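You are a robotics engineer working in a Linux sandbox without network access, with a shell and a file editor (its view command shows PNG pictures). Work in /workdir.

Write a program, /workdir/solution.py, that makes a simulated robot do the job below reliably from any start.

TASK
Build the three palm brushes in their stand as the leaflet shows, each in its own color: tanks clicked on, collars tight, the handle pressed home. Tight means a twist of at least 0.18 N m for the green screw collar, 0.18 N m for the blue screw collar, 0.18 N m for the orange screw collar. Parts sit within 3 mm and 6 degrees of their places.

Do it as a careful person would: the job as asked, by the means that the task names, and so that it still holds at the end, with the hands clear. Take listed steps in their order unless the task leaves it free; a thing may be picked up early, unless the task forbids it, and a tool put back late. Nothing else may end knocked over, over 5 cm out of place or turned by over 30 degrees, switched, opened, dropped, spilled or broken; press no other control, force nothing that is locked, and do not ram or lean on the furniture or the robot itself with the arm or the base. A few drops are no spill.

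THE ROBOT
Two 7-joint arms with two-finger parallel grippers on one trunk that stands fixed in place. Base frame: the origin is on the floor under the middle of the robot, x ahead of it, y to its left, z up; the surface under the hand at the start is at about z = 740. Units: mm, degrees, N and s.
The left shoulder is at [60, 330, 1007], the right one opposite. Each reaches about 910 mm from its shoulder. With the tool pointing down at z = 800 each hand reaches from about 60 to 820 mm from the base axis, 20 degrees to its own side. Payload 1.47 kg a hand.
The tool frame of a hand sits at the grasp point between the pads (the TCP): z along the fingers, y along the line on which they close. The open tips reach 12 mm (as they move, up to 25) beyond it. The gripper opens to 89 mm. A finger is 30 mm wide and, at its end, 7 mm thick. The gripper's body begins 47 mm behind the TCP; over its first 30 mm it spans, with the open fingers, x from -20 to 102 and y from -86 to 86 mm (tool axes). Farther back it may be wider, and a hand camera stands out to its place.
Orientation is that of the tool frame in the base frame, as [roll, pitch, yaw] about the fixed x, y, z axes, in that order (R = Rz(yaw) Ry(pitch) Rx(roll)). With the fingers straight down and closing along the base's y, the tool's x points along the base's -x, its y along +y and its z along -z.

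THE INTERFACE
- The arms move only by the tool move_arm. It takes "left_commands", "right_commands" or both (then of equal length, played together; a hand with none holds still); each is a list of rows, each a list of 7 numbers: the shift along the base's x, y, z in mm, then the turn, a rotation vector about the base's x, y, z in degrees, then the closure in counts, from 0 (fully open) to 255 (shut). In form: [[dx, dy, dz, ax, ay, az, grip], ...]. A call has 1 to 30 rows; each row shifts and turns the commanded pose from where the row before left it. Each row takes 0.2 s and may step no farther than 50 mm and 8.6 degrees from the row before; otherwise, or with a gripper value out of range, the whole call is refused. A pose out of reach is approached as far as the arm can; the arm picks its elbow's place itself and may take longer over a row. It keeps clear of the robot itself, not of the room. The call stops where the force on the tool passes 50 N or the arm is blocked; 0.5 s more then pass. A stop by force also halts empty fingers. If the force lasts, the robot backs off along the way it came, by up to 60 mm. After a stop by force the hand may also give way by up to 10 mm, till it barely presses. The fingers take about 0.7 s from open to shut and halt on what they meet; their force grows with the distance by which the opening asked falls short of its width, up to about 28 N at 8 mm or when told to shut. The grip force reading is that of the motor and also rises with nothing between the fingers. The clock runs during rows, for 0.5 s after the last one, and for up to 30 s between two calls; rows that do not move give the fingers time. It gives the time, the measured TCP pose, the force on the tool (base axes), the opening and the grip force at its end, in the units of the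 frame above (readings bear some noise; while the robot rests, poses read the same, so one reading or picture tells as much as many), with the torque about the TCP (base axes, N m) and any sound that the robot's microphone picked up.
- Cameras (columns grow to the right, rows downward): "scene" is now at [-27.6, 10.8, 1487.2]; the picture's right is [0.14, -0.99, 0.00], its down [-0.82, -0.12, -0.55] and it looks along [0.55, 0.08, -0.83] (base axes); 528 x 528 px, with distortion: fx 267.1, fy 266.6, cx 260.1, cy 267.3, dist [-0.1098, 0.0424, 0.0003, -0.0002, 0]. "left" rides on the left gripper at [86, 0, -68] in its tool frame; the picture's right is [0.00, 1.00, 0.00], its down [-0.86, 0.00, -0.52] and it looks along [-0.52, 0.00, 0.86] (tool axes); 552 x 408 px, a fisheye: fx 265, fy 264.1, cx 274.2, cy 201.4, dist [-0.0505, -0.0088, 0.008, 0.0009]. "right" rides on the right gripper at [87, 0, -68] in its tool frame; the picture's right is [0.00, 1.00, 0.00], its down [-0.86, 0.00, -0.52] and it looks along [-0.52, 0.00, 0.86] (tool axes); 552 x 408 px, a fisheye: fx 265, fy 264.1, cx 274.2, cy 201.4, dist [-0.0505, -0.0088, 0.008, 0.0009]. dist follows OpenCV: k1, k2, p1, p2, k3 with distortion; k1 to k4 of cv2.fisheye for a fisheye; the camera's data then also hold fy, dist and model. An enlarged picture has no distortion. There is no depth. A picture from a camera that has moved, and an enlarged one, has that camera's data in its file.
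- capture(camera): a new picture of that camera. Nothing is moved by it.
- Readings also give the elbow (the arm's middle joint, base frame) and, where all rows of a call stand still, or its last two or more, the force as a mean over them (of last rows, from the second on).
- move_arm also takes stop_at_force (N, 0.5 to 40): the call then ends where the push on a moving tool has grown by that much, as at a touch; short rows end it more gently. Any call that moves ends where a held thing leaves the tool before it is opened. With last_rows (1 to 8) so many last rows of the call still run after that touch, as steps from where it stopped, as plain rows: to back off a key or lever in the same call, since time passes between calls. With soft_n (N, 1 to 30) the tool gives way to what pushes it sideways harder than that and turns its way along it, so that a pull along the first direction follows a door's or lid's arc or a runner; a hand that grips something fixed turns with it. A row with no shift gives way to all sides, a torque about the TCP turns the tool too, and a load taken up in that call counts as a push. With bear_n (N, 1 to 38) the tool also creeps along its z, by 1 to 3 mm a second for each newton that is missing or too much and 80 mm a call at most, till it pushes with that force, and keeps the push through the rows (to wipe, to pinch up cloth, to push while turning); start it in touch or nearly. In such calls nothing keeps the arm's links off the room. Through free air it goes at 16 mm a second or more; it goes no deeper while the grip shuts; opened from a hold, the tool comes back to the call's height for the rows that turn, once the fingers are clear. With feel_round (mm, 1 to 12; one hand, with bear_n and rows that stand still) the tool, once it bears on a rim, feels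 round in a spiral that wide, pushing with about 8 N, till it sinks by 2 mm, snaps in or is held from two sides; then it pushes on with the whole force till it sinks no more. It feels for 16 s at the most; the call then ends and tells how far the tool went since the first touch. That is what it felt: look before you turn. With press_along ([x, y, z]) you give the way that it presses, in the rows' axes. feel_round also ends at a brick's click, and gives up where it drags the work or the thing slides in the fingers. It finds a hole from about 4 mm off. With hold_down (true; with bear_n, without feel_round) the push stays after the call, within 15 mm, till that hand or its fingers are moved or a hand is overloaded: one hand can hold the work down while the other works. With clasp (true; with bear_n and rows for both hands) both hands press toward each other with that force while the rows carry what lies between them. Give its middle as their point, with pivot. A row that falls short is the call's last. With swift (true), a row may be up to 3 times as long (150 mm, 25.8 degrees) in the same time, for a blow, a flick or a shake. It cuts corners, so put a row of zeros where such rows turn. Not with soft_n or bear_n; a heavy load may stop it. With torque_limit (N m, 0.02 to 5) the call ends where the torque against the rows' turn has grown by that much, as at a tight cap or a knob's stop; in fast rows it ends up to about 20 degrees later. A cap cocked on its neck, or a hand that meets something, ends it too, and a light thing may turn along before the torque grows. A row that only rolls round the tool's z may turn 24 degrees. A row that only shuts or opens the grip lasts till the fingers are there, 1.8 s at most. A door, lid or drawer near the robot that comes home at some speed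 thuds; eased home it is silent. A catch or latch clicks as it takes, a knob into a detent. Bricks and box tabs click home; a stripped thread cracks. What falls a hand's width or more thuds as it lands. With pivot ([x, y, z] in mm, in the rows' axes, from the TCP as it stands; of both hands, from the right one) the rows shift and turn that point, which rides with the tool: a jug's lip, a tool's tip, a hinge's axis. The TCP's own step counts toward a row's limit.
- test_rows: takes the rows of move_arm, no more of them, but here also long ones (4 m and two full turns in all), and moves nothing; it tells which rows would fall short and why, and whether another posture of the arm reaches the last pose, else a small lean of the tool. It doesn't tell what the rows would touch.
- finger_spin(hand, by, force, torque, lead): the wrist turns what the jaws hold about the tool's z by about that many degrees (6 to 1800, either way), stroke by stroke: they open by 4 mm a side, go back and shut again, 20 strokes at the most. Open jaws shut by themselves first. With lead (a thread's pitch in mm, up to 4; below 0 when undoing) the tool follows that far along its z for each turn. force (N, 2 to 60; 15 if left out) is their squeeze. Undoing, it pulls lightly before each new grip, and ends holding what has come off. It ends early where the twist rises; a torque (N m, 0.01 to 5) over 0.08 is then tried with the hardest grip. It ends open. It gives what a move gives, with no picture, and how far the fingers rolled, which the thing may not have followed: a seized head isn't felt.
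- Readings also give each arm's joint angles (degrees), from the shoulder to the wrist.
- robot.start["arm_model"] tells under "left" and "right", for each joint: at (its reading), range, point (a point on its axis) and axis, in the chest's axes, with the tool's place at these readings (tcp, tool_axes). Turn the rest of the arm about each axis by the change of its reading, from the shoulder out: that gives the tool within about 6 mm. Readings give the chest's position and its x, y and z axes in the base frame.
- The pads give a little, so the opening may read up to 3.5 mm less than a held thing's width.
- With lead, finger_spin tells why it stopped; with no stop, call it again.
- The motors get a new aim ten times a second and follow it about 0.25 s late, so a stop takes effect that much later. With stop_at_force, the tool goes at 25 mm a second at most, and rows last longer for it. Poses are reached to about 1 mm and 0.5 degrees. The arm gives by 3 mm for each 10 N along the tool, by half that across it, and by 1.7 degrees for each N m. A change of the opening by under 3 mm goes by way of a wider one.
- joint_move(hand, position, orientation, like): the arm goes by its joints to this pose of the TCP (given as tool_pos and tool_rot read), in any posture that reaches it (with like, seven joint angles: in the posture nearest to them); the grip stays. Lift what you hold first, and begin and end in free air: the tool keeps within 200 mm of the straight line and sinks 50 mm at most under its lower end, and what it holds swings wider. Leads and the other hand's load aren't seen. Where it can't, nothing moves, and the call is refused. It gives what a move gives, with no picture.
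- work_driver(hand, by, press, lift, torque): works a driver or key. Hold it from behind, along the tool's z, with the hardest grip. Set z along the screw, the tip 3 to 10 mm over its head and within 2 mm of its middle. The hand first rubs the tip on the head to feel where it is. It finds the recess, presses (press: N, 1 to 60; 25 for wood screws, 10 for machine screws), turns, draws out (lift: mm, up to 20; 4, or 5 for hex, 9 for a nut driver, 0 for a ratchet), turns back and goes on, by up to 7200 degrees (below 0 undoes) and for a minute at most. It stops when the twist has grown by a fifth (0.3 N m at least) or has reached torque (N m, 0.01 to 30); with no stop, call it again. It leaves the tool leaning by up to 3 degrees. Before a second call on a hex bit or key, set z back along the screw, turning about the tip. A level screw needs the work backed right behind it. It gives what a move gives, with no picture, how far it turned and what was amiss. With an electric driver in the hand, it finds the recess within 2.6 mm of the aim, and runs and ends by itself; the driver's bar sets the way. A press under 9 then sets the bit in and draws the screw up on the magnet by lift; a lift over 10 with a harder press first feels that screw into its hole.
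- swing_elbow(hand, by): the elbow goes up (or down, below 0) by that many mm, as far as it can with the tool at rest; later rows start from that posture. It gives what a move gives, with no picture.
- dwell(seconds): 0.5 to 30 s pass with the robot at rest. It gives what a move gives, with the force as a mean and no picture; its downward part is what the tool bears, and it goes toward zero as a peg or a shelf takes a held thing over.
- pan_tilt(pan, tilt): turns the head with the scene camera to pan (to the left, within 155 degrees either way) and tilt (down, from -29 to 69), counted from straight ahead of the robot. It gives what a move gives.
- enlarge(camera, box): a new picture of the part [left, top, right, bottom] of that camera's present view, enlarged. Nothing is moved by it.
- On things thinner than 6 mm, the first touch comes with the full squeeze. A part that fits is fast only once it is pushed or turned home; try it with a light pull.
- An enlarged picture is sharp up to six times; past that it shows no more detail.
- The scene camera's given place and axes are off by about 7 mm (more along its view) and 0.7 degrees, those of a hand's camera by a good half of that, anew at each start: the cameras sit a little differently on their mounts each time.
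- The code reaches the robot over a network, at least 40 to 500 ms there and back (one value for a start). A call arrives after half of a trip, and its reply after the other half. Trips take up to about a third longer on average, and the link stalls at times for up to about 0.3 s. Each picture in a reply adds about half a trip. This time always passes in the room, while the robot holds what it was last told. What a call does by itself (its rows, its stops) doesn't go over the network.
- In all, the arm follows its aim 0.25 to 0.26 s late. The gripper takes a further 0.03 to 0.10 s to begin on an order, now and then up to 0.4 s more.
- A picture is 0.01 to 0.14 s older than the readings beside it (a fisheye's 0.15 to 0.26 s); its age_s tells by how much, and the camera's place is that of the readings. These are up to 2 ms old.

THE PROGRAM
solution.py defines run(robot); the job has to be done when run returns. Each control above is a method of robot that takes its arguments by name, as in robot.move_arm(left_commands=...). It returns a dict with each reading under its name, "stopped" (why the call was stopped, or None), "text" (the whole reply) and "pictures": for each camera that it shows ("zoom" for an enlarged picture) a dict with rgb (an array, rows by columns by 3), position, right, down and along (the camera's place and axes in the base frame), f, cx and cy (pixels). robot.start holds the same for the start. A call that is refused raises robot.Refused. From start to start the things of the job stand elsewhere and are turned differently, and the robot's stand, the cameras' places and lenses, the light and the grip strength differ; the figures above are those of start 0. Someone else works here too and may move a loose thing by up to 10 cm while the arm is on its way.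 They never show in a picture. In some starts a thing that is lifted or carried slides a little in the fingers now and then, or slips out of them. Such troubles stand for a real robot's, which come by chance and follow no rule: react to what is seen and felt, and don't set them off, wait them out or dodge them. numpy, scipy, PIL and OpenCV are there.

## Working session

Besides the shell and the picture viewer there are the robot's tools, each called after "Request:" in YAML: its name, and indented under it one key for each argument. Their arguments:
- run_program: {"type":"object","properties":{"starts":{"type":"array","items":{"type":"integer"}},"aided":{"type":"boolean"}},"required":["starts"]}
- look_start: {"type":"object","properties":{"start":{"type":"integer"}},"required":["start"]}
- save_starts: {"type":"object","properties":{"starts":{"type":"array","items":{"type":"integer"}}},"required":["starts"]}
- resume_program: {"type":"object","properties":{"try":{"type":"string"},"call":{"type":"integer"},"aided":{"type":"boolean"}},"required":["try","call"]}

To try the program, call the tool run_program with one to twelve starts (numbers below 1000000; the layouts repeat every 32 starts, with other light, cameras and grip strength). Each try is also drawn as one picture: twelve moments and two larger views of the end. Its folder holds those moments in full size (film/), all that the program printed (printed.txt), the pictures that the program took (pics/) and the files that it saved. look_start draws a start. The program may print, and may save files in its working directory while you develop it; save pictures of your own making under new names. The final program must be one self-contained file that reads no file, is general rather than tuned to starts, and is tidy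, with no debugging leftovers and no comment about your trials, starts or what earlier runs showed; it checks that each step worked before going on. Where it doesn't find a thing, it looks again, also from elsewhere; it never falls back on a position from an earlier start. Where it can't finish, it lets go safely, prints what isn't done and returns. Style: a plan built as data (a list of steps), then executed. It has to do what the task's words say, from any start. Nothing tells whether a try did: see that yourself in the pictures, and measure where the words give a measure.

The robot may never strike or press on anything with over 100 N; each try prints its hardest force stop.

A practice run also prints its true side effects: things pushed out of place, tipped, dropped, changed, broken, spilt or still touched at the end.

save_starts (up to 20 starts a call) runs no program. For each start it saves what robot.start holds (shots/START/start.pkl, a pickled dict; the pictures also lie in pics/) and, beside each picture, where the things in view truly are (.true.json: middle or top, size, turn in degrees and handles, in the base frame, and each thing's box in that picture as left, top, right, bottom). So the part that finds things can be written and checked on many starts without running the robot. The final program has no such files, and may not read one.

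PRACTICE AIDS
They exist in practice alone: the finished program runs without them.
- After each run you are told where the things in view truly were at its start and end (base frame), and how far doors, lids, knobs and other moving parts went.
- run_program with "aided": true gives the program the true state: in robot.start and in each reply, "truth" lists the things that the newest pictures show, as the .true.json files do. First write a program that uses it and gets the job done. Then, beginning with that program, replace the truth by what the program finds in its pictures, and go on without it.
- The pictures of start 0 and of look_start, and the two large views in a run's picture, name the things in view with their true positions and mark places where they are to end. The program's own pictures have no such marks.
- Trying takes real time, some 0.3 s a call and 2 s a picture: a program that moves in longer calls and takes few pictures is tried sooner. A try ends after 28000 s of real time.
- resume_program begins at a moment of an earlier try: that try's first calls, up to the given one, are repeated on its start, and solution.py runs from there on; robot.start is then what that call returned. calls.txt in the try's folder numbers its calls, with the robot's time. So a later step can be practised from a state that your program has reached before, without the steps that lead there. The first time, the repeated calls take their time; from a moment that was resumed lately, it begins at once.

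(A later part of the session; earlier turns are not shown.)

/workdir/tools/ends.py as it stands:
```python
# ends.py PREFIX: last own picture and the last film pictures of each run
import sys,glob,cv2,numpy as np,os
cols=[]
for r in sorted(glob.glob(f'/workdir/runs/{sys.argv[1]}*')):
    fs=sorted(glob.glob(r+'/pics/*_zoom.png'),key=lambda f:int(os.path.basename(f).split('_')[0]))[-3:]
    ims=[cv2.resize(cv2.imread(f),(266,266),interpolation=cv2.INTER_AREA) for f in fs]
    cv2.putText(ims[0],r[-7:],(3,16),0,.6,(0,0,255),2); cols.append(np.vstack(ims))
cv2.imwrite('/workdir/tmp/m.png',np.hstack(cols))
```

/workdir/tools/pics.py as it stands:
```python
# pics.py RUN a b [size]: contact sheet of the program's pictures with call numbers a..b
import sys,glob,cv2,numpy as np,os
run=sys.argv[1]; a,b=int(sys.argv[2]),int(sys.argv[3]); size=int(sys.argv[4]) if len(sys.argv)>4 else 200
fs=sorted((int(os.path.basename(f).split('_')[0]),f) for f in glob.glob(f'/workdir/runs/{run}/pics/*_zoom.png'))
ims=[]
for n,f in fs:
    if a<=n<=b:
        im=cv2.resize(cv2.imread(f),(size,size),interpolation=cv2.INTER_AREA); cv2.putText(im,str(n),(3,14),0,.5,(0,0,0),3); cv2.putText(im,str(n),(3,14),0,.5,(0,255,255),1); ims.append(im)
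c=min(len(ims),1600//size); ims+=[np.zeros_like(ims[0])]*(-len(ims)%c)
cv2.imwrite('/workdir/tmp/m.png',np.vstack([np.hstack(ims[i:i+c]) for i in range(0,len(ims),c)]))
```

View /workdir/tmp/m.png

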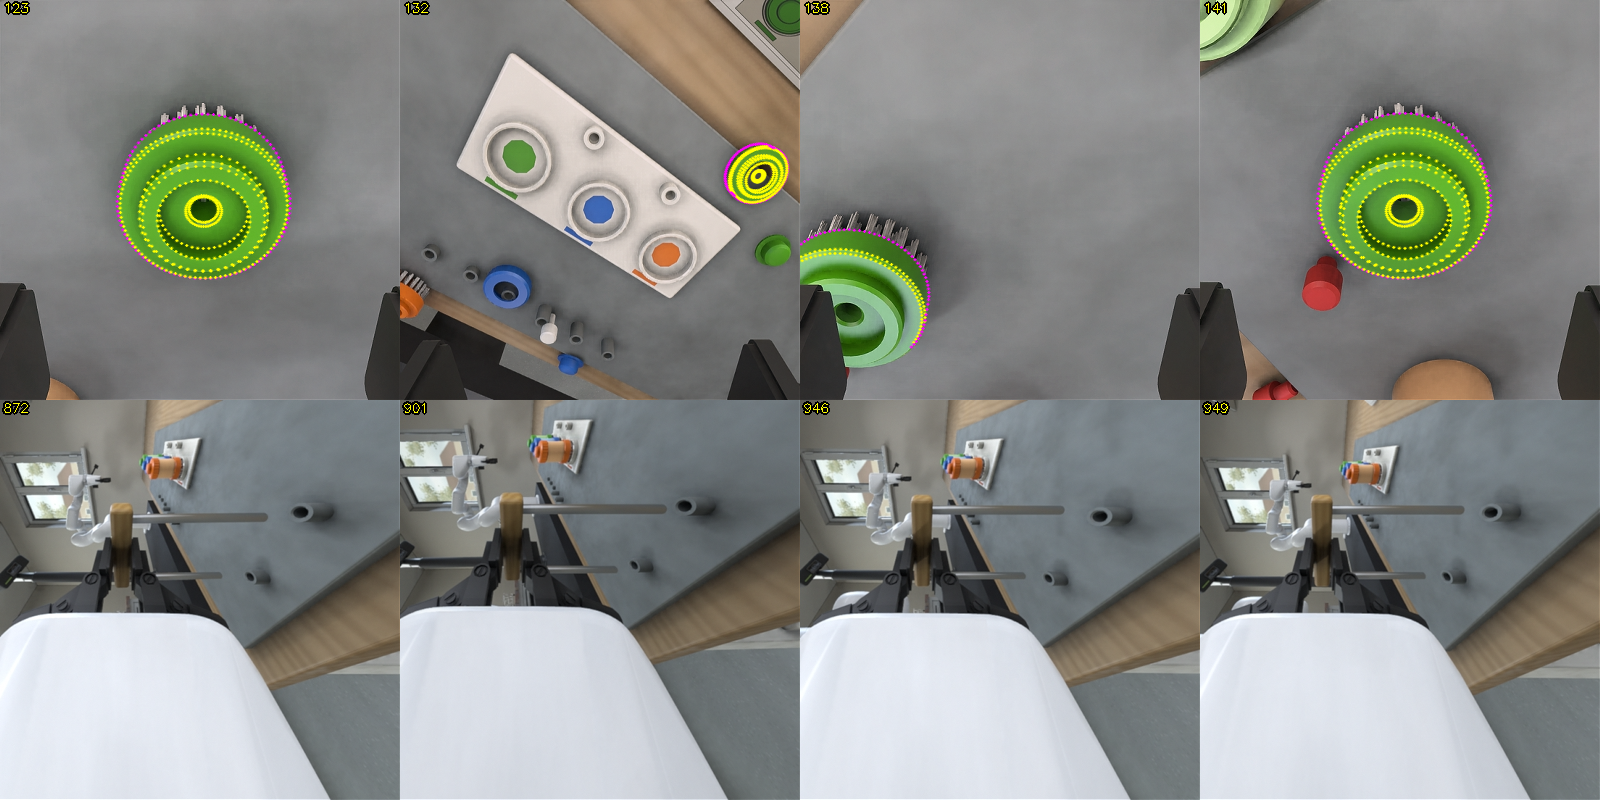

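Request:
run_program:
  starts: [27,28,29,30,31]

```text
start 27: the program ran to its end; ended at 1154 s after 825 calls; force stops 0; side effects: none; picture: runs/038_start27/film.png
truly, at the start (base frame, mm): green brush head middle [393.0, 248.0, 770.0], turned -38.0 degrees; soap valve middle [239.0, 16.0, 751.0], turned -52.0 degrees; soap plunger middle [255.0, 150.0, 760.0], turned 42.0 degrees; green push button middle [251.0, -238.0, 755.0], turned 20.0 degrees; blue brush head middle [500.0, 252.0, 770.0], turned -112.0 degrees; soap valve middle [261.0, -120.0, 753.0], turned -27.0 degrees; soap plunger middle [248.0, -81.0, 760.0], turned 135.0 degrees; blue push button middle [566.0, -74.0, 761.0], turned 169.0 degrees; orange brush head middle [289.0, 94.0, 770.0], turned 178.0 degrees; soap valve middle [305.0, 231.0, 763.0], turned -66.0 degrees; soap plunger middle [253.0, -25.0, 760.0], turned 127.0 degrees; orange push button middle [257.0, -325.0, 757.0], turned 42.0 degrees; green soap tank middle [366.0, -21.0, 776.0], turned -98.0 degrees; green screw collar middle [534.0, -409.0, 760.0], turned -3.0 degrees; blue soap tank middle [282.0, 308.0, 776.0], turned 40.0 degrees; blue screw collar middle [557.0, -237.0, 760.0], turned 162.0 degrees
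truly, at the end (base frame, mm): green brush head middle [460.0, 31.0, 780.0], turned -127.0 degrees; soap valve middle [460.0, 30.0, 793.0], turned -92.0 degrees; soap plunger middle [459.0, -140.0, 826.0], turned -86.0 degrees; green push button middle [460.0, 30.0, 849.0], turned -11.0 degrees; blue brush head middle [459.0, -54.0, 780.0], turned 142.0 degrees; soap valve middle [459.0, -54.0, 793.0], turned -71.0 degrees; soap plunger middle [459.0, -53.0, 826.0], turned 70.0 degrees; blue push button middle [459.0, -53.0, 849.0], turned 77.0 degrees; orange brush head middle [459.0, -140.0, 780.0], turned 93.0 degrees; soap valve middle [459.0, -140.0, 793.0], turned 160.0 degrees; soap plunger middle [460.0, 30.0, 826.0], turned 87.0 degrees; orange push button middle [459.0, -141.0, 849.0], turned -17.0 degrees; green soap tank middle [460.0, 31.0, 816.0], turned -171.0 degrees; green screw collar middle [460.0, 31.0, 838.0], turned 153.0 degrees; blue soap tank middle [459.0, -54.0, 816.0], turned -66.0 degrees; blue screw collar middle [459.0, -54.0, 838.0], turned -75.0 degrees
put in the button of the green brush: the left hand did not arrive: out of reach
put in the button of the green brush: the left hand did not arrive: out of reach
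put in the button of the orange brush: the left hand did not arrive: out of reach
All three brushes are built and the handle is home.

start 28: the program ran to its end; ended at 1012 s after 731 calls; force stops 0; side effects: none; picture: runs/038_start28/film.png
truly, at the start (base frame, mm): green brush head middle [247.0, 97.0, 765.0], turned 178.0 degrees; soap valve middle [590.0, -16.0, 751.0], turned 125.0 degrees; soap plunger middle [599.0, -76.0, 760.0], turned -81.0 degrees; green push button middle [612.0, -304.0, 749.0], turned 135.0 degrees; blue brush head middle [595.0, 217.0, 765.0], turned -94.0 degrees; soap valve middle [549.0, -70.0, 763.0], turned 151.0 degrees; soap plunger middle [273.0, -93.0, 772.0], turned 176.0 degrees; blue push button middle [526.0, -287.0, 761.0], turned 88.0 degrees; orange brush head middle [433.0, 367.0, 770.0], turned 163.0 degrees; soap valve middle [289.0, 197.0, 763.0], turned 3.0 degrees; soap plunger middle [390.0, 108.0, 772.0], turned -52.0 degrees; orange push button middle [371.0, -123.0, 761.0], turned -137.0 degrees; green soap tank middle [618.0, 292.0, 764.0], turned 81.0 degrees; green screw collar middle [304.0, -201.0, 760.0], turned -176.0 degrees; blue soap tank middle [296.0, 254.0, 776.0], turned -64.0 degrees; blue screw collar middle [427.0, -246.0, 760.0], turned 71.0 degrees
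truly, at the end (base frame, mm): green brush head middle [459.0, 81.0, 780.0], turned 69.0 degrees; soap valve middle [460.0, 81.0, 793.0], turned 44.0 degrees; soap plunger middle [459.0, -5.0, 826.0], turned -150.0 degrees; green push button middle [460.0, 80.0, 849.0], turned 85.0 degrees; blue brush head middle [459.0, -5.0, 780.0], turned 136.0 degrees; soap valve middle [459.0, -5.0, 793.0], turned 80.0 degrees; soap plunger middle [459.0, -92.0, 826.0], turned 107.0 degrees; blue push button middle [458.0, -5.0, 849.0], turned 47.0 degrees; orange brush head middle [459.0, -92.0, 780.0], turned 20.0 degrees; soap valve middle [459.0, -92.0, 793.0], turned -127.0 degrees; soap plunger middle [460.0, 81.0, 826.0], turned -131.0 degrees; orange push button middle [459.0, -92.0, 849.0], turned 128.0 degrees; green soap tank middle [459.0, 81.0, 816.0], turned -15.0 degrees; green screw collar middle [459.0, 81.0, 838.0], turned -70.0 degrees; blue soap tank middle [459.0, -5.0, 816.0], turned -163.0 degrees; blue screw collar middle [459.0, -5.0, 838.0], turned -158.0 degrees
All three brushes are built and the handle is home.

start 29: the program ran to its end; ended at 1174 s after 841 calls; force stops 0; side effects: none; picture: runs/038_start29/film.png
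truly, at the start (base frame, mm): green brush head middle [424.0, 207.0, 770.0], turned 9.0 degrees; soap valve middle [375.0, 321.0, 763.0], turned -153.0 degrees; soap plunger middle [363.0, -359.0, 772.0], turned -89.0 degrees; green push button middle [516.0, -262.0, 761.0], turned -123.0 degrees; blue brush head middle [449.0, 328.0, 770.0], turned 72.0 degrees; soap valve middle [236.0, -134.0, 751.0], turned -4.0 degrees; soap plunger middle [281.0, 80.0, 772.0], turned 39.0 degrees; blue push button middle [548.0, -333.0, 761.0], turned -141.0 degrees; orange brush head middle [290.0, 151.0, 770.0], turned 180.0 degrees; soap valve middle [486.0, 148.0, 763.0], turned 95.0 degrees; soap plunger middle [553.0, -108.0, 772.0], turned 139.0 degrees; orange push button middle [294.0, -424.0, 761.0], turned 162.0 degrees; green soap tank middle [300.0, 423.0, 764.0], turned -27.0 degrees; green screw collar middle [536.0, -408.0, 760.0], turned -161.0 degrees; blue soap tank middle [303.0, 223.0, 776.0], turned -134.0 degrees; blue screw collar middle [392.0, -267.0, 760.0], turned 126.0 degrees
truly, at the end (base frame, mm): green brush head middle [459.0, 32.0, 780.0], turned -79.0 degrees; soap valve middle [458.0, -56.0, 793.0], turned 91.0 degrees; green push button middle [459.0, 32.0, 849.0], turned -165.0 degrees; blue brush head middle [459.0, -56.0, 780.0], turned -51.0 degrees; soap plunger middle [458.0, -56.0, 826.0], turned -44.0 degrees; blue push button middle [459.0, -57.0, 849.0], turned 172.0 degrees; orange brush head middle [460.0, -141.0, 780.0], turned 49.0 degrees; soap valve middle [459.0, 33.0, 793.0], turned 26.0 degrees; soap plunger middle [459.0, 32.0, 826.0], turned 73.0 degrees; orange push button middle [459.0, -141.0, 849.0],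 turned 148.0 degrees; green soap tank middle [459.0, 32.0, 816.0], turned -10.0 degrees; green screw collar middle [459.0, 32.0, 838.0], turned -6.0 degrees; blue soap tank middle [459.0, -56.0, 816.0], turned 117.0 degrees; blue screw collar middle [459.0, -56.0, 838.0], turned -112.0 degrees; orange soap tank middle [460.0, -141.0, 816.0], turned -2.0 degrees; orange screw collar middle [460.0, -141.0, 838.0], turned -79.0 degrees
carry the red valve: the left hand did not arrive: stopped in row 11 (left hand): the held thing left the tool; the commanded pose is now the measured one
put in the valve of the blue brush: the red valve slipped out
carry the green tank: the left hand did not arrive: stopped in row 13 (left hand): the held thing left the tool; the commanded pose is now the measured one
put in the tank of the green brush: the green tank slipped out
All three brushes are built and the handle is home.

start 30: the program ran to its end; ended at 1031 s after 736 calls; force stops 0; side effects: none; picture: runs/038_start30/film.png
truly, at the start (base frame, mm): green brush head middle [656.0, 438.0, 758.0], turned -47.0 degrees; soap valve middle [399.0, 166.0, 763.0], turned -112.0 degrees; soap plunger middle [393.0, 84.0, 772.0], turned -118.0 degrees; green push button middle [324.0, -180.0, 761.0], turned -14.0 degrees; blue brush head middle [644.0, 302.0, 765.0], turned -178.0 degrees; soap valve middle [676.0, 165.0, 747.0], turned -120.0 degrees; soap plunger middle [450.0, 291.0, 772.0], turned 16.0 degrees; blue push button middle [634.0, 0.0, 757.0], turned -171.0 degrees; orange brush head middle [527.0, 462.0, 770.0], turned -157.0 degrees; soap valve middle [444.0, 14.0, 763.0], turned 38.0 degrees; soap plunger middle [302.0, 231.0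, 760.0], turned 40.0 degrees; orange push button middle [365.0, -237.0, 761.0], turned 61.0 degrees; green soap tank middle [624.0, 89.0, 776.0], turned 42.0 degrees; green screw collar middle [644.0, -177.0, 755.0], turned -74.0 degrees; blue soap tank middle [373.0, 333.0, 776.0], turned 144.0 degrees; blue screw collar middle [524.0, -104.0, 760.0], turned -128.0 degrees
truly, at the end (base frame, mm): green brush head middle [509.0, 181.0, 780.0], turned -155.0 degrees; soap valve middle [509.0, 180.0, 793.0], turned 155.0 degrees; soap plunger middle [510.0, 95.0, 826.0], turned 180.0 degrees; green push button middle [509.0, 180.0, 849.0], turned -74.0 degrees; blue brush head middle [510.0, 95.0, 780.0], turned 18.0 degrees; soap valve middle [509.0, 9.0, 793.0], turned -162.0 degrees; soap plunger middle [509.0, 181.0, 826.0], turned -73.0 degrees; blue push button middle [510.0, 95.0, 849.0], turned 131.0 degrees; orange brush head middle [509.0, 9.0, 780.0], turned 85.0 degrees; soap valve middle [509.0, 96.0, 793.0], turned -32.0 degrees; soap plunger middle [509.0, 9.0, 826.0], turned -36.0 degrees; orange push button middle [509.0, 9.0, 849.0], turned 12.0 degrees; green soap tank middle [509.0, 181.0, 816.0], turned -23.0 degrees; green screw collar middle [509.0, 181.0, 838.0], turned 48.0 degrees; blue soap tank middle [510.0, 95.0, 816.0], turned 59.0 degrees; blue screw collar middle [510.0, 95.0, 838.0], turned -13.0 degrees
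put in the button of the green brush: the green button does not sit right
All three brushes are built and the handle is home.

start 31: the program ran to its end; ended at 1036 s after 739 calls; force stops 0; side effects: none; picture: runs/038_start31/film.png
truly, at the start (base frame, mm): green brush head middle [533.0, 441.0, 767.0], turned -130.0 degrees; soap valve middle [416.0, -96.0, 763.0], turned 143.0 degrees; soap plunger middle [538.0, 166.0, 772.0], turned 113.0 degrees; green push button middle [447.0, -329.0, 761.0], turned 24.0 degrees; blue brush head middle [585.0, 342.0, 770.0], turned -91.0 degrees; soap valve middle [531.0, 75.0, 763.0], turned -40.0 degrees; soap plunger middle [418.0, -252.0, 772.0], turned 125.0 degrees; blue push button middle [534.0, -207.0, 761.0], turned -125.0 degrees; orange brush head middle [496.0, 321.0, 770.0], turned -62.0 degrees; soap valve middle [484.0, -145.0, 763.0], turned 70.0 degrees; soap plunger middle [852.0, -133.0, 749.0], turned 74.0 degrees; orange push button middle [706.0, -67.0, 761.0], turned 174.0 degrees; green soap tank middle [661.0, 428.0, 776.0], turned -66.0 degrees; green screw collar middle [652.0, -156.0, 760.0], turned 58.0 degrees; blue soap tank middle [706.0, 248.0, 776.0], turned -155.0 degrees; blue screw collar middle [519.0, -21.0, 760.0], turned -76.0 degrees
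truly, at the end (base frame, mm): green brush head middle [609.0, 131.0, 780.0], turned 150.0 degrees; soap valve middle [609.0, -41.0, 793.0], turned 104.0 degrees; soap plunger middle [609.0, 131.0, 826.0], turned 64.0 degrees; green push button middle [610.0, 131.0, 849.0], turned 32.0 degrees; blue brush head middle [609.0, 46.0, 780.0], turned -173.0 degrees; soap valve middle [609.0, 131.0, 793.0], turned -76.0 degrees; soap plunger middle [608.0, 46.0, 826.0], turned 87.0 degrees; blue push button middle [609.0, 46.0, 849.0], turned -162.0 degrees; orange brush head middle [609.0, -41.0, 780.0], turned -149.0 degrees; soap valve middle [608.0, 47.0, 793.0], turned 34.0 degrees; soap plunger middle [609.0, -41.0, 826.0], turned 135.0 degrees; orange push button middle [609.0, -41.0, 849.0], turned 117.0 degrees; green soap tank middle [609.0, 131.0, 816.0], turned -148.0 degrees; green screw collar middle [609.0, 131.0, 838.0], turned -154.0 degrees; blue soap tank middle [609.0, 46.0, 816.0], turned 123.0 degrees; blue screw collar middle [609.0, 46.0, 838.0], turned 40.0 degrees
put in the plunger of the orange brush: there is no way to grasp the white plunger
All three brushes are built and the handle is home.
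```

```bash
cd /workdir; python3 tools/ends.py 038; cat src/f_arm.py
```

```text
# ------------------------------------------------------------------ arms

SHUT = 255
MAX_ROWS = 30
OUT_OF_REACH = "out of reach"
STANDOFF = 65.0
CRUISE_Z = BOARD_Z + 62     # hand and load travel above any loose part, seen or not


class Link:
    """The connection to the robot; keeps the newest readings."""

    def __init__(self, robot):
        self.robot = robot
        self.readings = robot.start
        self.snapped = None     # True after the sound of a snap fit going home, False after one coming apart

    def __call__(self, control, **arguments):
        try:
            reply = getattr(self.robot, control)(**arguments)
        except self.robot.Refused as refusal:
            raise Trouble(f"{control} was refused: {refusal}") from refusal
        if "left_tool_pos" in reply:
            self.readings = reply
        for line in reply["text"].splitlines():
            for sound in re.findall("snap|pop", line) * line.startswith("heard"):
                self.snapped = sound == "snap"
        return reply


class Chain:
    """Kinematics of one arm."""

    def __init__(self, model, chest):
        self.zero = vec(*model["at"])
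        self.low, self.high = (np.array(model["range"]) + [8, -8]).T
        self.low[3], self.high[3] = 36, 166     # neither stretched nor folded
        self.points = chest.out(model["point"])
        self.axes = unit(np.array(model["axis"]) @ chest.R.T)
        self.tool = chest @ Frame(model["tcp"], np.array(model["tool_axes"]).T)

    def forward(self, joints):
        """The tool's frame, and a point on and the axis of each joint."""
        R, p = np.eye(3), np.zeros(3)
        points, axes = [], []
        for point, axis, turn in zip(self.points, self.axes, joints - self.zero):
            points.append(p + R @ point)
            axes.append(R @ axis)
            R = R @ spin(axis * turn)
            p = points[-1] - R @ point
        return Frame(p, R) @ self.tool, np.array(points), np.array(axes)

    def solve(self, joints, goal, rounds=8, elbow=None):
        """The nearest joint angles for a tool frame, or None. elbow fixes the third joint."""
        joints = joints.copy()
        if elbow is not None:
            joints[2] = elbow
        for _ in range(rounds):
            tool, points, axes = self.forward(joints)
            miss = np.r_[(goal.p - tool.p) / 300, cv2.Rodrigues(goal.R @ tool.R.T)[0].ravel()]
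            if norm(miss) < 3e-3:
                return joints
            jacobian = np.vstack([np.cross(axes, tool.p - points).T / 300, axes.T])
            if elbow is not None:
                jacobian[:, 2] = 0
            step = jacobian.T @ np.linalg.solve(jacobian @ jacobian.T + 1e-4 * np.eye(6), miss)
            joints += np.degrees(step) * min(1, 0.4 / np.abs(step).max())
        return None

    def allowed(self, joints):
        return bool(np.all((joints > self.low) & (joints < self.high)) and 42 < joints[3] < 160)

    @staticmethod
    def natural(joints):
        """Whether neither the shoulder, the elbow nor the wrist is turned far round."""
        return bool(np.all(np.abs(joints[:5:2]) < [100, 55, 100]))

    def follow(self, joints, path):
        """The postures along a path of tool frames, or None if the arm cannot follow it."""
        low, high = np.minimum(self.low, joints - 2), np.maximum(self.high, joints + 2)
        postures = []
        for goal in path:
            before, joints = joints, self.solve(joints, goal)
            if joints is None or np.any((joints < low) | (joints > high)):
                return None
            if np.abs(joints - before).max() > 40:
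                return None
            postures.append(joints)
        return postures

    def postures(self, goal):
        """Postures with the elbow up for a tool frame."""
        bearing = heading(goal.p - 270 * goal.axis - self.points[0]) * self.axes[0][2]
        if norm(goal.p - 270 * goal.axis - self.points[0]) > 730:
            return
        for elbow, wrist in itertools.product((5, -25, 35), ((0, 60), (0, -50))):
            joints = vec(bearing - elbow, 25, elbow, 110, *wrist, 0)
            tool, _, axes = self.forward(joints)
            turn = goal.R @ (spin(swing(tool.axis, goal.axis)) @ tool.R).T
            joints[6] = rotvec(turn) @ goal.axis * np.sign(axes[6] @ tool.axis)
            joints = self.solve(joints, goal, rounds=25, elbow=elbow)
            if joints is not None and self.allowed(wrap(joints)):
                yield wrap(joints)

    def limb_balls(self, joints):
        """Balls around the forearm and the wrist."""
        tool, points, axes = self.forward(joints)
        elbow, wrist = points[3:5]
        back = axes[4] * np.sign(axes[4] @ (elbow - wrist))
        middles = np.vstack([np.linspace(elbow, wrist, 7), (wrist + tool.out([0, 0, -225])) / 2, wrist + 42 * axes[5],
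                             np.linspace(wrist - 50 * axes[5], wrist + 300 * back, 5)])
        return np.c_[middles, np.full(len(middles), 54.0)]


def sweep(start, goal, step, turn, long_way=False, bow=0.0):
    """Tool frames from start (left out) to goal, at most step mm and turn degrees apart. It may bow to the left."""
    (lean0, yaw0), (lean1, yaw1) = lean_and_yaw(start.R), lean_and_yaw(goal.R)
    way, twist = goal.p - start.p, wrap(yaw1 - yaw0)
    if long_way:
        twist -= np.copysign(360, twist)
    total = np.hypot(twist, norm(lean1 - lean0)) + 0.3 * min(abs(twist), norm(lean1 - lean0))
    count = int(np.ceil(max(norm(way) / step, total / turn, 1)))
    aside = bow * np.cross(UP, way) / max(norm(way), 200)
    return [Frame(start.p + s * way + 4 * s * (1 - s) * aside,
                  spin(lean0 + s * (lean1 - lean0)) @ downward(yaw0 + s * twist))
            for s in np.linspace(0, 1, count + 1)[1:]]


def rows_through(*corners, long_way=False, bow=0.0):
    """Tool frames for a brisk move through these corners, with a pause in each."""
    path = []
    for a, b in zip(corners, corners[1:]):
        turns = norm(rotvec(b.R @ a.R.T)) > 0.01
        if turns or norm(b.p - a.p) > 0.01:
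            path += sweep(a, b, 50, 18, long_way and turns, bow) + [b]
    return path[:-1] or [corners[-1]]


# Rows to a first place, a move by the joints from there if needed, and rows to the goal.
Route = namedtuple("Route", "first posture last")


def standoff(tool):
    return tool.shifted(-STANDOFF * tool.axis)


def lifted(frame, height):
    return frame.shifted(UP * max(height - frame.p[2], 0))


class Router:
    """Searches for a way from where an arm is to a goal."""

    def __init__(self, arm, goal, blocks, opening, then):
        self.arm, self.chain, self.blocks, self.then = arm, arm.chain, blocks, then
        self.start, self.goal, self.balls = arm.aim, goal, arm.balls(opening)
        self.sag = -UP * (arm.load.slack if arm.load else 0)
        self.gaps = np.array([self.gap(end) for end in (self.start, goal)])
        self.long_way = abs(arm.winding(goal) - arm.winding(self.start)
                            + wrap(arm.bearing(goal.p) - arm.bearing(self.start.p))) > 180

    def gap(self, frame, *enough):
        return clearance(self.blocks, frame.shifted(self.sag), self.balls, *enough)

    def flies_high(self, frame):
        return np.min(frame.shifted(self.sag).out(self.balls[:, :3])[:, 2] - self.balls[:, 3]) >= CRUISE_Z

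    def clear(self, *corners, **manner):
        """Whether these legs keep their distance; near the ends they may come as close as those are."""
        for a, b in zip(corners, corners[1:]):
            for frame in sweep(a, b, 20, 12, **manner):
                away = norm(frame.p[:2] - [self.start.p[:2], self.goal.p[:2]], axis=1)
                need = min(16, *self.gaps - 1.5 + 0.1 * away)
                if away.min() > 40 and not self.flies_high(frame) or self.gap(frame, need + 1) < need:
                    return False
        return True

    def posture_after(self, joints, path):
        postures = self.chain.follow(joints, path)
        if postures and clearance(self.blocks, BASE, np.vstack([*map(self.chain.limb_balls, postures)]), 1) > 0:
            return postures[-1]
        return None

    def ways_out(self, end, height, upright):
        """Clear pairs of corners that lead from an end into free air."""
        axes = downward(lean_and_yaw(end.R)[1]) if upright else end.R
        homeward = (self.arm.shoulder + vec(400, 0, 0) - end.p) * [1, 1, 0]
        for first in (lifted(end, height), end.shifted(UP * 20), end.shifted(-50 * end.axis)):
            for share in (0, 0.3, 0.7) * self.clear(end, first):
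                second = Frame(lifted(end, height).p + share * homeward, axes)
                if self.clear(first, second):
                    yield first, second

    def routes(self):
        """Routes, the simplest first, each with the posture in which it ends."""
        start, goal, top = self.start, self.goal, max(self.start.p[2], self.goal.p[2])
        if self.gaps[1] < 1:
            return
        for bow in (0, 50, -50):
            for height in (0, top, top + 25, top + 60, top + 110, top + 170):
                a, b, manner = lifted(start, height), lifted(goal, height), dict(long_way=self.long_way, bow=bow)
                if self.clear(a, b, **manner) and self.clear(start, a) and self.clear(b, goal):
                    path = rows_through(start, a, b, goal, **manner)
                    posture = self.posture_after(self.arm.joints, path + self.then)
                    if posture is not None:
                        yield Route([], None, path), posture
                        break
        for upright, height in itertools.product((True, False), TABLE_Z + vec(190, 260, 340)):
            for corners in self.ways_out(start, height, upright):
                first = rows_through(start, *corners)
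                joints = self.posture_after(self.arm.joints, first)
                if joints is not None:
                    for b, d in itertools.islice(self.ways_out(goal, height, upright), 5):
                        yield from self.crossings(first, joints, [d] + rows_through(d, b, goal))
                    break

    def crossings(self, first, joints, last):
        """Routes that join two paths through free air."""
        for long_way in (self.long_way, not self.long_way):
            path = rows_through(first[-1], last[0], long_way=long_way) + last
            posture = self.posture_after(joints, path + self.then)
            if posture is not None and self.clear(first[-1], last[0], long_way=long_way):
                yield Route([], None, first + path), posture
        for posture in self.chain.postures(last[0]):
            ending = self.posture_after(posture, last + self.then)
            between = np.linspace(joints, posture, int(np.abs(posture - joints).sum() / 18) + 6)
            frames = [self.chain.forward(angles)[0] for angles in between]
            if ending is None or not all(self.gap(frame) > 25 and self.flies_high(frame)
                                         and clearance(self.blocks, BASE, self.chain.limb_balls(angles)) > 10
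                                         for frame, angles in zip(frames, between)):
                continue
            if self.arm.load or self.arm.stiff:
                ending = self.posture_after(joints, frames + last + self.then)
                if ending is not None:
                    yield Route([], None, first + frames + last), ending
            else:
                yield Route(first, posture, last), posture


class Arm:
    """One arm with its hand: readings, moves by rows, and routes around obstacles."""

    def __init__(self, link, side):
        self.link, self.side = link, side
        start = link.robot.start
        chest = Frame(start["chest position"], np.array(start["chest axes"]).T)
        self.chain = Chain(start["arm_model"][side], chest)
        self.shoulder = self.chain.points[0]
        self.outward = np.sign(self.shoulder[1])
        self.rest = Frame([300, 520 * self.outward, TABLE_Z + 290], downward(10 * self.outward))
        self.eye = Eye(link, side, start["pictures"][side])
        self.mount = self.tool.inverse() @ Eye.given(self.eye.lens)
        self.aim = self.tool    # where the rows so far have sent the tool
        self.closure = 0
        self.load = None        # the part in the fingers, in the tool's frame
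        self.engaged = False    # whether the fingers are down among things
        self.stiff = False      # whether a move by the joints has just been refused
        self.barred = []        # tool frames that have lately led to trouble
        self.in_vain = []       # holds, as kind and axis of the part, in which it found no way to the seat

    def reading(self, name):
        return self.link.readings[f"{self.side}_{name}"]

    @property
    def tool(self):
        turn = Rotation.from_euler("xyz", self.reading("tool_rot"), degrees=True)
        return Frame(self.reading("tool_pos"), turn.as_matrix())

    @property
    def joints(self):
        return vec(*self.reading("joint angles"))

    @property
    def opening(self):
        return self.reading("gripper_width")

    @property
    def force(self):
        return vec(*self.reading("contact_force"))

    @property
    def twist(self):
        return self.reading("ft_torque")[2]

    @property
    def rests(self):
        return norm(self.aim.p - self.rest.p) < 25

    def bearing(self, point):
        return heading(point - self.shoulder)

    def winding(self, tool):
        """About how far the wrist is rolled from its middle in this tool frame."""
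        return wrap(lean_and_yaw(tool.R)[1] - self.bearing(tool.p - 270 * tool.axis))

    def effort(self, tool):
        """How little a tool frame suits the arm, coming from where it is."""
        winding, reach = self.winding(tool), norm(tool.p - 250 * tool.axis - self.shoulder)
        return (0.3 * angle(tool.axis, -UP) + 0.03 * abs(winding - self.winding(self.aim)) + 0.03 * abs(winding)
                + 0.02 * norm(tool.p - self.shoulder) + 0.15 * max(280 - reach, 0, reach - 660))

    def reaches(self, first, *then, at_ease=False):
        if any(norm(first.p - frame.p) < 40 and norm(rotvec(first.R @ frame.R.T)) < 25 for frame in self.barred):
            return False
        return any(self.chain.follow(joints, then) is not None for joints in self.chain.postures(first)
                   if Chain.natural(joints) or not at_ease)

    def look(self, point, radius):
        """A view from the hand's camera, with the hand itself left out."""
        tool, y, tip = self.tool, self.opening / 2 - 0.7, tip_reach(self.opening)
        view = self.eye.look(tool @ self.mount, point, radius)
        view.hide(tool.out(lattice([-24, 24], [-54, 54], [-45, -60])[:, :3]))
        finger = np.vstack([lattice([-14, 14], [y, y + 13], [tip]), lattice([-14, 14], [y, y + 26], [-45])])
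        for side in (1, -1):
            view.hide(tool.out(finger[:, :3] * [1, side, 1]))
        return view

    def commands(self, path):
        rows = [np.r_[b.p - a.p, rotvec(b.R @ a.R.T)] for a, b in zip([self.aim, *path], path)]
        return {f"{self.side}_commands": [row.round(4).tolist() + [self.closure] for row in rows]}

    def can_follow(self, path):
        """Whether the robot itself expects the tool to get through these frames."""
        text = self.link("test_rows", **self.commands(path[::-1 - len(path) // MAX_ROWS][::-1]))["text"]
        shortfalls = re.findall(r"short by ([\d.]+) mm and ([\d.]+) degrees", text)
        return all(float(by) < 2.5 for shortfall in shortfalls for by in shortfall)

    def play(self, path, still=0, **options):
        """Send the tool through these frames, one a row. Gives why it stopped, if it did."""
        path = list(path)
        path += [path[-1] if path else self.aim] * still
        for first in range(0, len(path), MAX_ROWS):
            frames = path[first:first + MAX_ROWS]
            reply = self.link("move_arm", **self.commands(frames), **options)
            short = norm(self.tool.p - frames[-1].p) + norm(rotvec(self.tool.R @ frames[-1].R.T))
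            short *= "swift" in options
            stopped = reply["stopped"] or (OUT_OF_REACH if OUT_OF_REACH in reply["text"] or short > 20 else None)
            self.aim = self.tool if stopped or short > 3 or "bear_n" in options else frames[-1]
            if stopped:
                return stopped
        return None

    def move(self, goal, step=20.0, turn=8.0, **options):
        return self.play(sweep(self.aim, goal, step, turn), **options)

    def shift(self, by, **options):
        return self.move(self.aim.shifted(by), **options)

    def roll_room(self, way):
        """How far the wrist can roll: seen from above, to the left (way 1) or to the right (way -1)."""
        sense = way * np.sign(self.chain.forward(self.joints)[2][6, 2])
        return min(self.chain.high[6], -self.chain.low[6]) - 10 - sense * self.joints[6]

    def roll(self, by, wait=0, **options):
        """Turn the upright hand about its own axis, after so many rows at rest."""
        turns = np.linspace(0, by, int(abs(by) / 22) + 2)[1:]
        return self.play([self.aim] * wait + [Frame(self.aim.p, self.aim.R @ spin(-UP * turn)) for turn in turns],
                         **options)

    def trim(self, goal, within=0.4, rounds=4):
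        """Work off the small error that a move leaves; with a load, the error at its foot."""
        point = self.load.frame.p if self.load else np.zeros(3)
        miss = goal.out(point) - self.tool.out(point)
        for _ in range(rounds):
            if norm(miss[:2]) > within or abs(miss[2]) > 2 * within:
                self.shift(miss * min(0.8, 3 / norm(miss)), still=1)
                miss = goal.out(point) - self.tool.out(point)
        self.aim = Frame(goal.p - miss, self.aim.R)

    def set_opening(self, opening):
        """Ask for this opening with the next rows."""
        self.closure = int(np.clip(round(252 - 2.83 * opening), 0, SHUT))

    def open(self, opening):
        self.set_opening(opening)
        self.play([], still=1)
        self.load = None

    def shut(self):
        self.closure = SHUT
        self.play([], still=1)

    def close_in(self, tool):
        """Go the last stretch to a tool frame, stopping at a touch."""
        self.engaged = True
        if self.move(tool, step=5, stop_at_force=5, still=1):
            self.barred.append(standoff(tool))
            raise Trouble(f"the {self.side} hand met something")
        self.trim(tool, within=0.7)

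    def back_off(self, still=0):
        """Let go and draw the fingers back."""
        if self.closure == SHUT:
            self.open(self.opening + 10)
        self.move(standoff(self.aim), still=still)
        self.engaged = False

    def balls(self, opening=None):
        balls = hand_balls(max(self.opening, opening or 0))
        return balls if self.load is None else np.vstack([balls, self.load.balls()])

    def blocks(self):
        """The arm as an obstacle to the other one, which gives it a wide berth while it rests."""
        limbs = self.chain.limb_balls(self.joints) + [0, 0, 0, 90 * self.rests]
        return [Cluster(self.tool, self.balls()), Cluster(BASE, limbs)]

    def route(self, goal, blocks, opening=None, then=()):
        """A clear way to goal from which the arm can also go through the frames in then, or None."""
        router, awkward = Router(self, goal, blocks, opening, list(then)), None
        for route, posture in router.routes():
            if route.first and not self.can_follow(route.first):
                continue
            if route.posture is None and not self.can_follow([*route.last, *then]):
                if self.can_follow(route.last[:len(route.last) // 2 + 1]):
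                    self.barred.append(goal)
                    return None
            elif Chain.natural(posture) or self.load:
                return route
            else:
                awkward = awkward or route
        return awkward

    def feel_way(self, goal):
        """Go slowly to a goal to which no route is known, stopping at a touch."""
        height = max(self.aim.p[2], goal.p[2]) + min(norm((goal.p - self.aim.p)[:2]), 120)
        corners = lifted(self.aim, height), lifted(goal, height), goal
        if any(self.move(corner, step=10, stop_at_force=4) for corner in corners):
            raise Trouble(f"the {self.side} hand met something")

    def travel(self, route, still=3):
        stopped = self.play(route.first, swift=True)
        if route.posture is not None and not stopped:
            turn = Rotation.from_matrix(route.last[0].R).as_euler("xyz", degrees=True)
            self.stiff = True
            stopped = self.link("joint_move", hand=self.side, position=route.last[0].p.tolist(),
                                orientation=turn.tolist(), like=route.posture.tolist())["stopped"]
            self.aim = self.tool
        stopped = stopped or self.play(route.last, still=still, swift=True)
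        self.stiff = False
        if stopped == OUT_OF_REACH:
            self.barred.append(route.last[-1])
        if stopped:
            raise Trouble(f"the {self.side} hand did not arrive: {stopped}")
```

View /workdir/tmp/m.png

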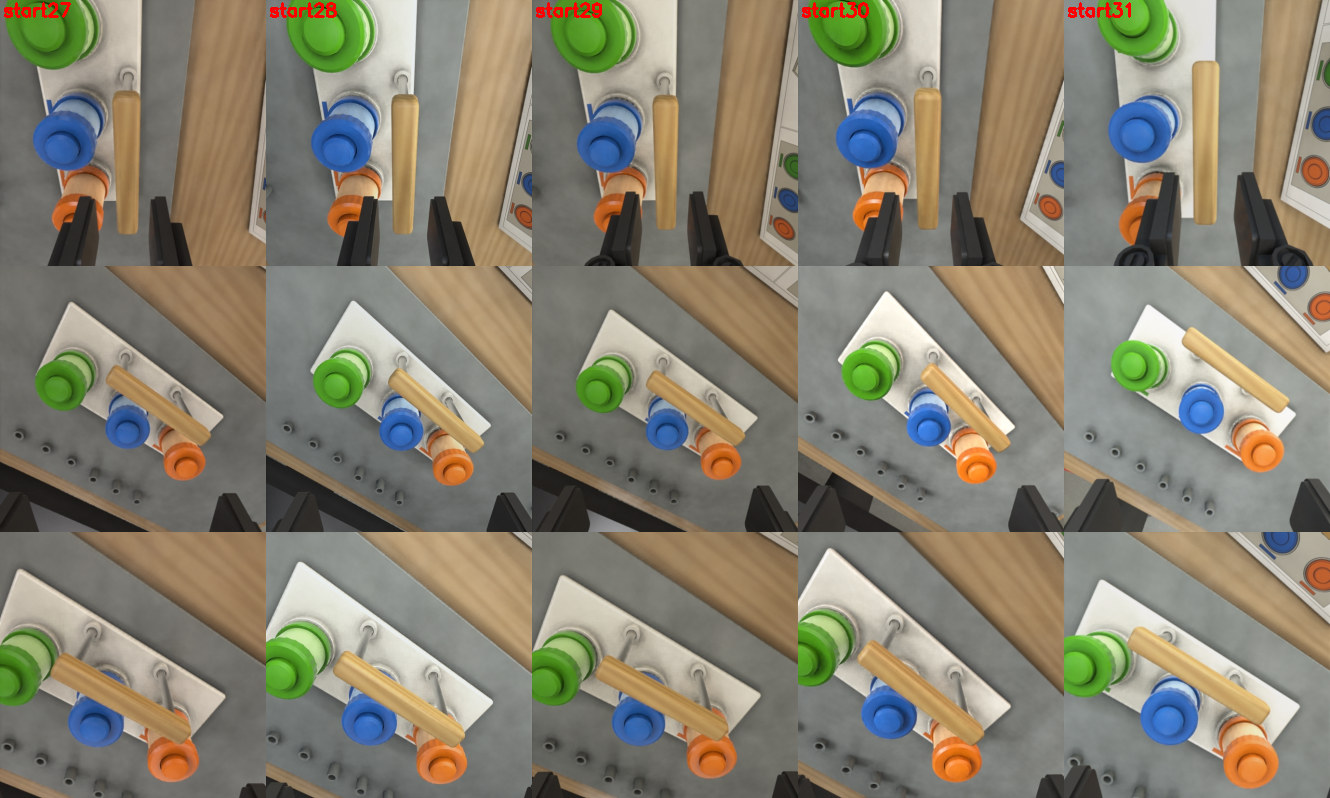

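View /workdir/runs/038_start31/film.png

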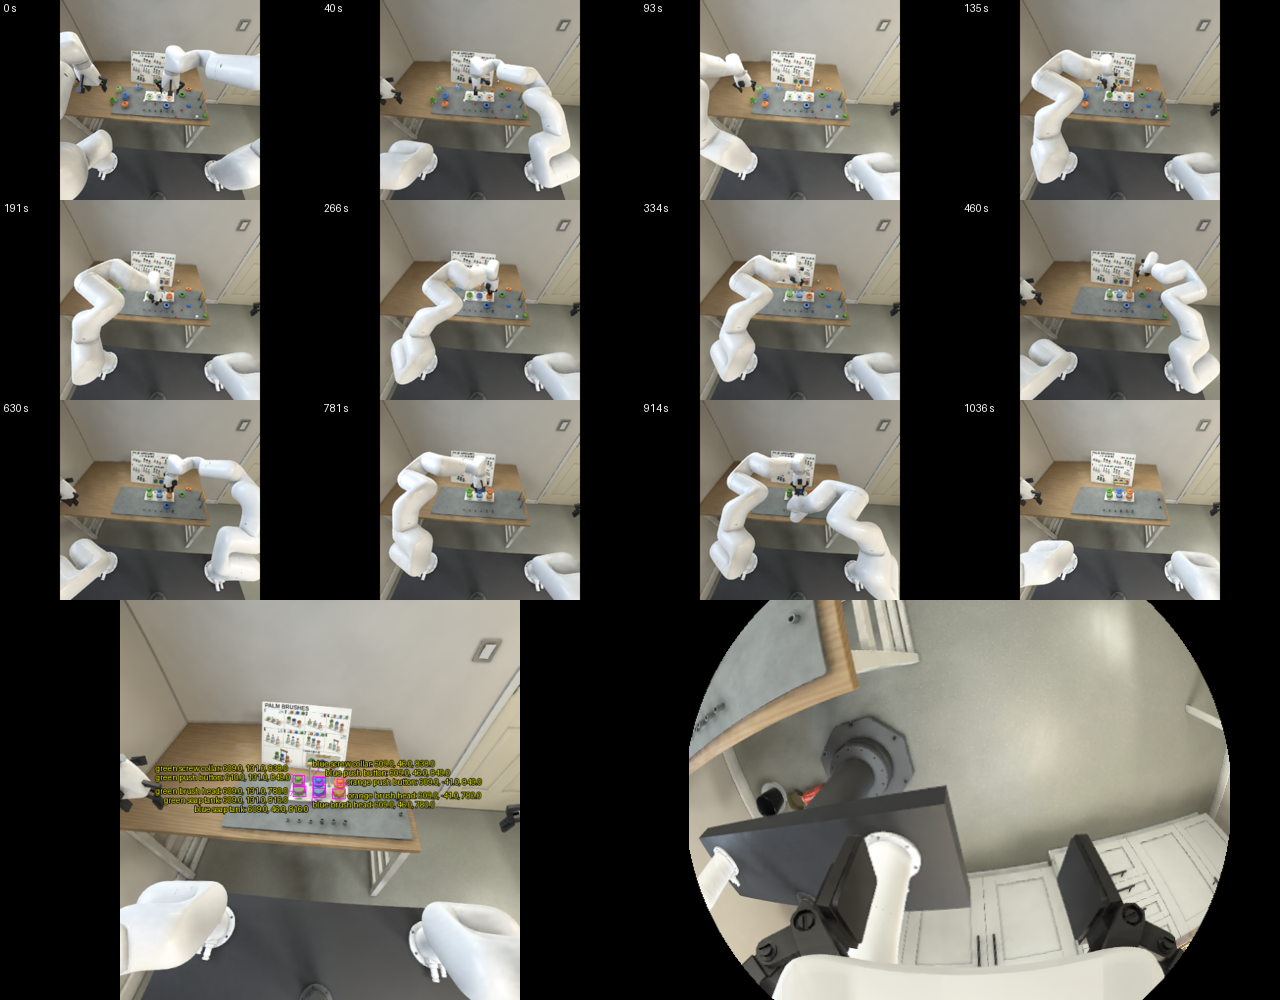

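```bash
cd /workdir && awk '$2>395 && $2<560 {printf "%s:%s:%s ", $1,$2,substr($4,1,4)}' runs/038_start31/calls.txt; python3 tools/pics.py 038_start31 310 440 200; cp tmp/m.png tmp/m1.png;  python3 tools/pics.py 038_start31 75 125 200
```

```text
300:396.3:move 301:397.2:move 302:398.4:move 303:399.6:move 304:399.9:test 305:403.3:move 306:403.3:enla 307:404.6:move 308:406.6:move 309:407.5:move 310:408.5:move 311:409.5:move 312:410.4:move 313:413.0:move 314:414.0:move 315:416.0:move 316:416.1:enla 317:424.3:test 318:427.5:move 319:427.6:test 320:431.4:move 321:431.5:enla 322:432.1:test 323:433.6:move 324:433.7:enla 325:434.0:test 326:436.3:move 327:436.4:enla 328:436.7:test 329:440.3:move 330:440.4:enla 331:440.7:test 332:443.0:move 333:443.1:enla 334:443.5:test 335:445.9:move 336:445.9:enla 337:446.3:test 338:448.7:move 339:448.8:enla 340:449.1:test 341:452.4:move 342:452.5:enla 343:452.7:enla 344:452.8:enla 345:456.4:test 346:460.1:move 347:460.2:enla 348:462.7:test 349:464.5:move 350:466.2:join 351:468.8:move 352:468.9:enla 353:470.9:move 354:474.5:move 355:475.5:move 356:476.5:move 357:477.4:move 358:478.6:move 359:479.7:test 360:485.2:move 361:485.5:enla 362:486.9:move 363:488.7:move 364:489.8:move 365:491.2:move 366:492.2:move 367:494.1:move 368:494.9:test 369:496.8:move 370:496.9:enla 371:498.4:move 372:501.8:move 373:502.8:move 374:503.7:move 375:504.9:move 376:506.1:move 377:506.4:test 378:509.4:move 379:509.4:enla 380:510.9:move 381:512.7:move 382:513.6:move 383:515.1:move 384:516.1:move 385:518.0:move 386:519.4:test 387:524.4:move 388:524.5:test 389:524.6:test 390:524.7:test 391:527.5:move 392:527.5:enla 393:528.9:move 394:532.2:move 395:533.2:move 396:534.2:move 397:535.4:move 398:536.5:move 399:536.6:test 400:539.6:move 401:539.7:enla 402:540.9:move 403:543.1:move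 404:544.0:move 405:545.0:move 406:547.6:move 407:548.6:move 408:550.6:move 409:550.6:enla 410:552.7:test 411:556.6:move 412:556.9:test 413:559.5:move 414:559.6:enla 
```

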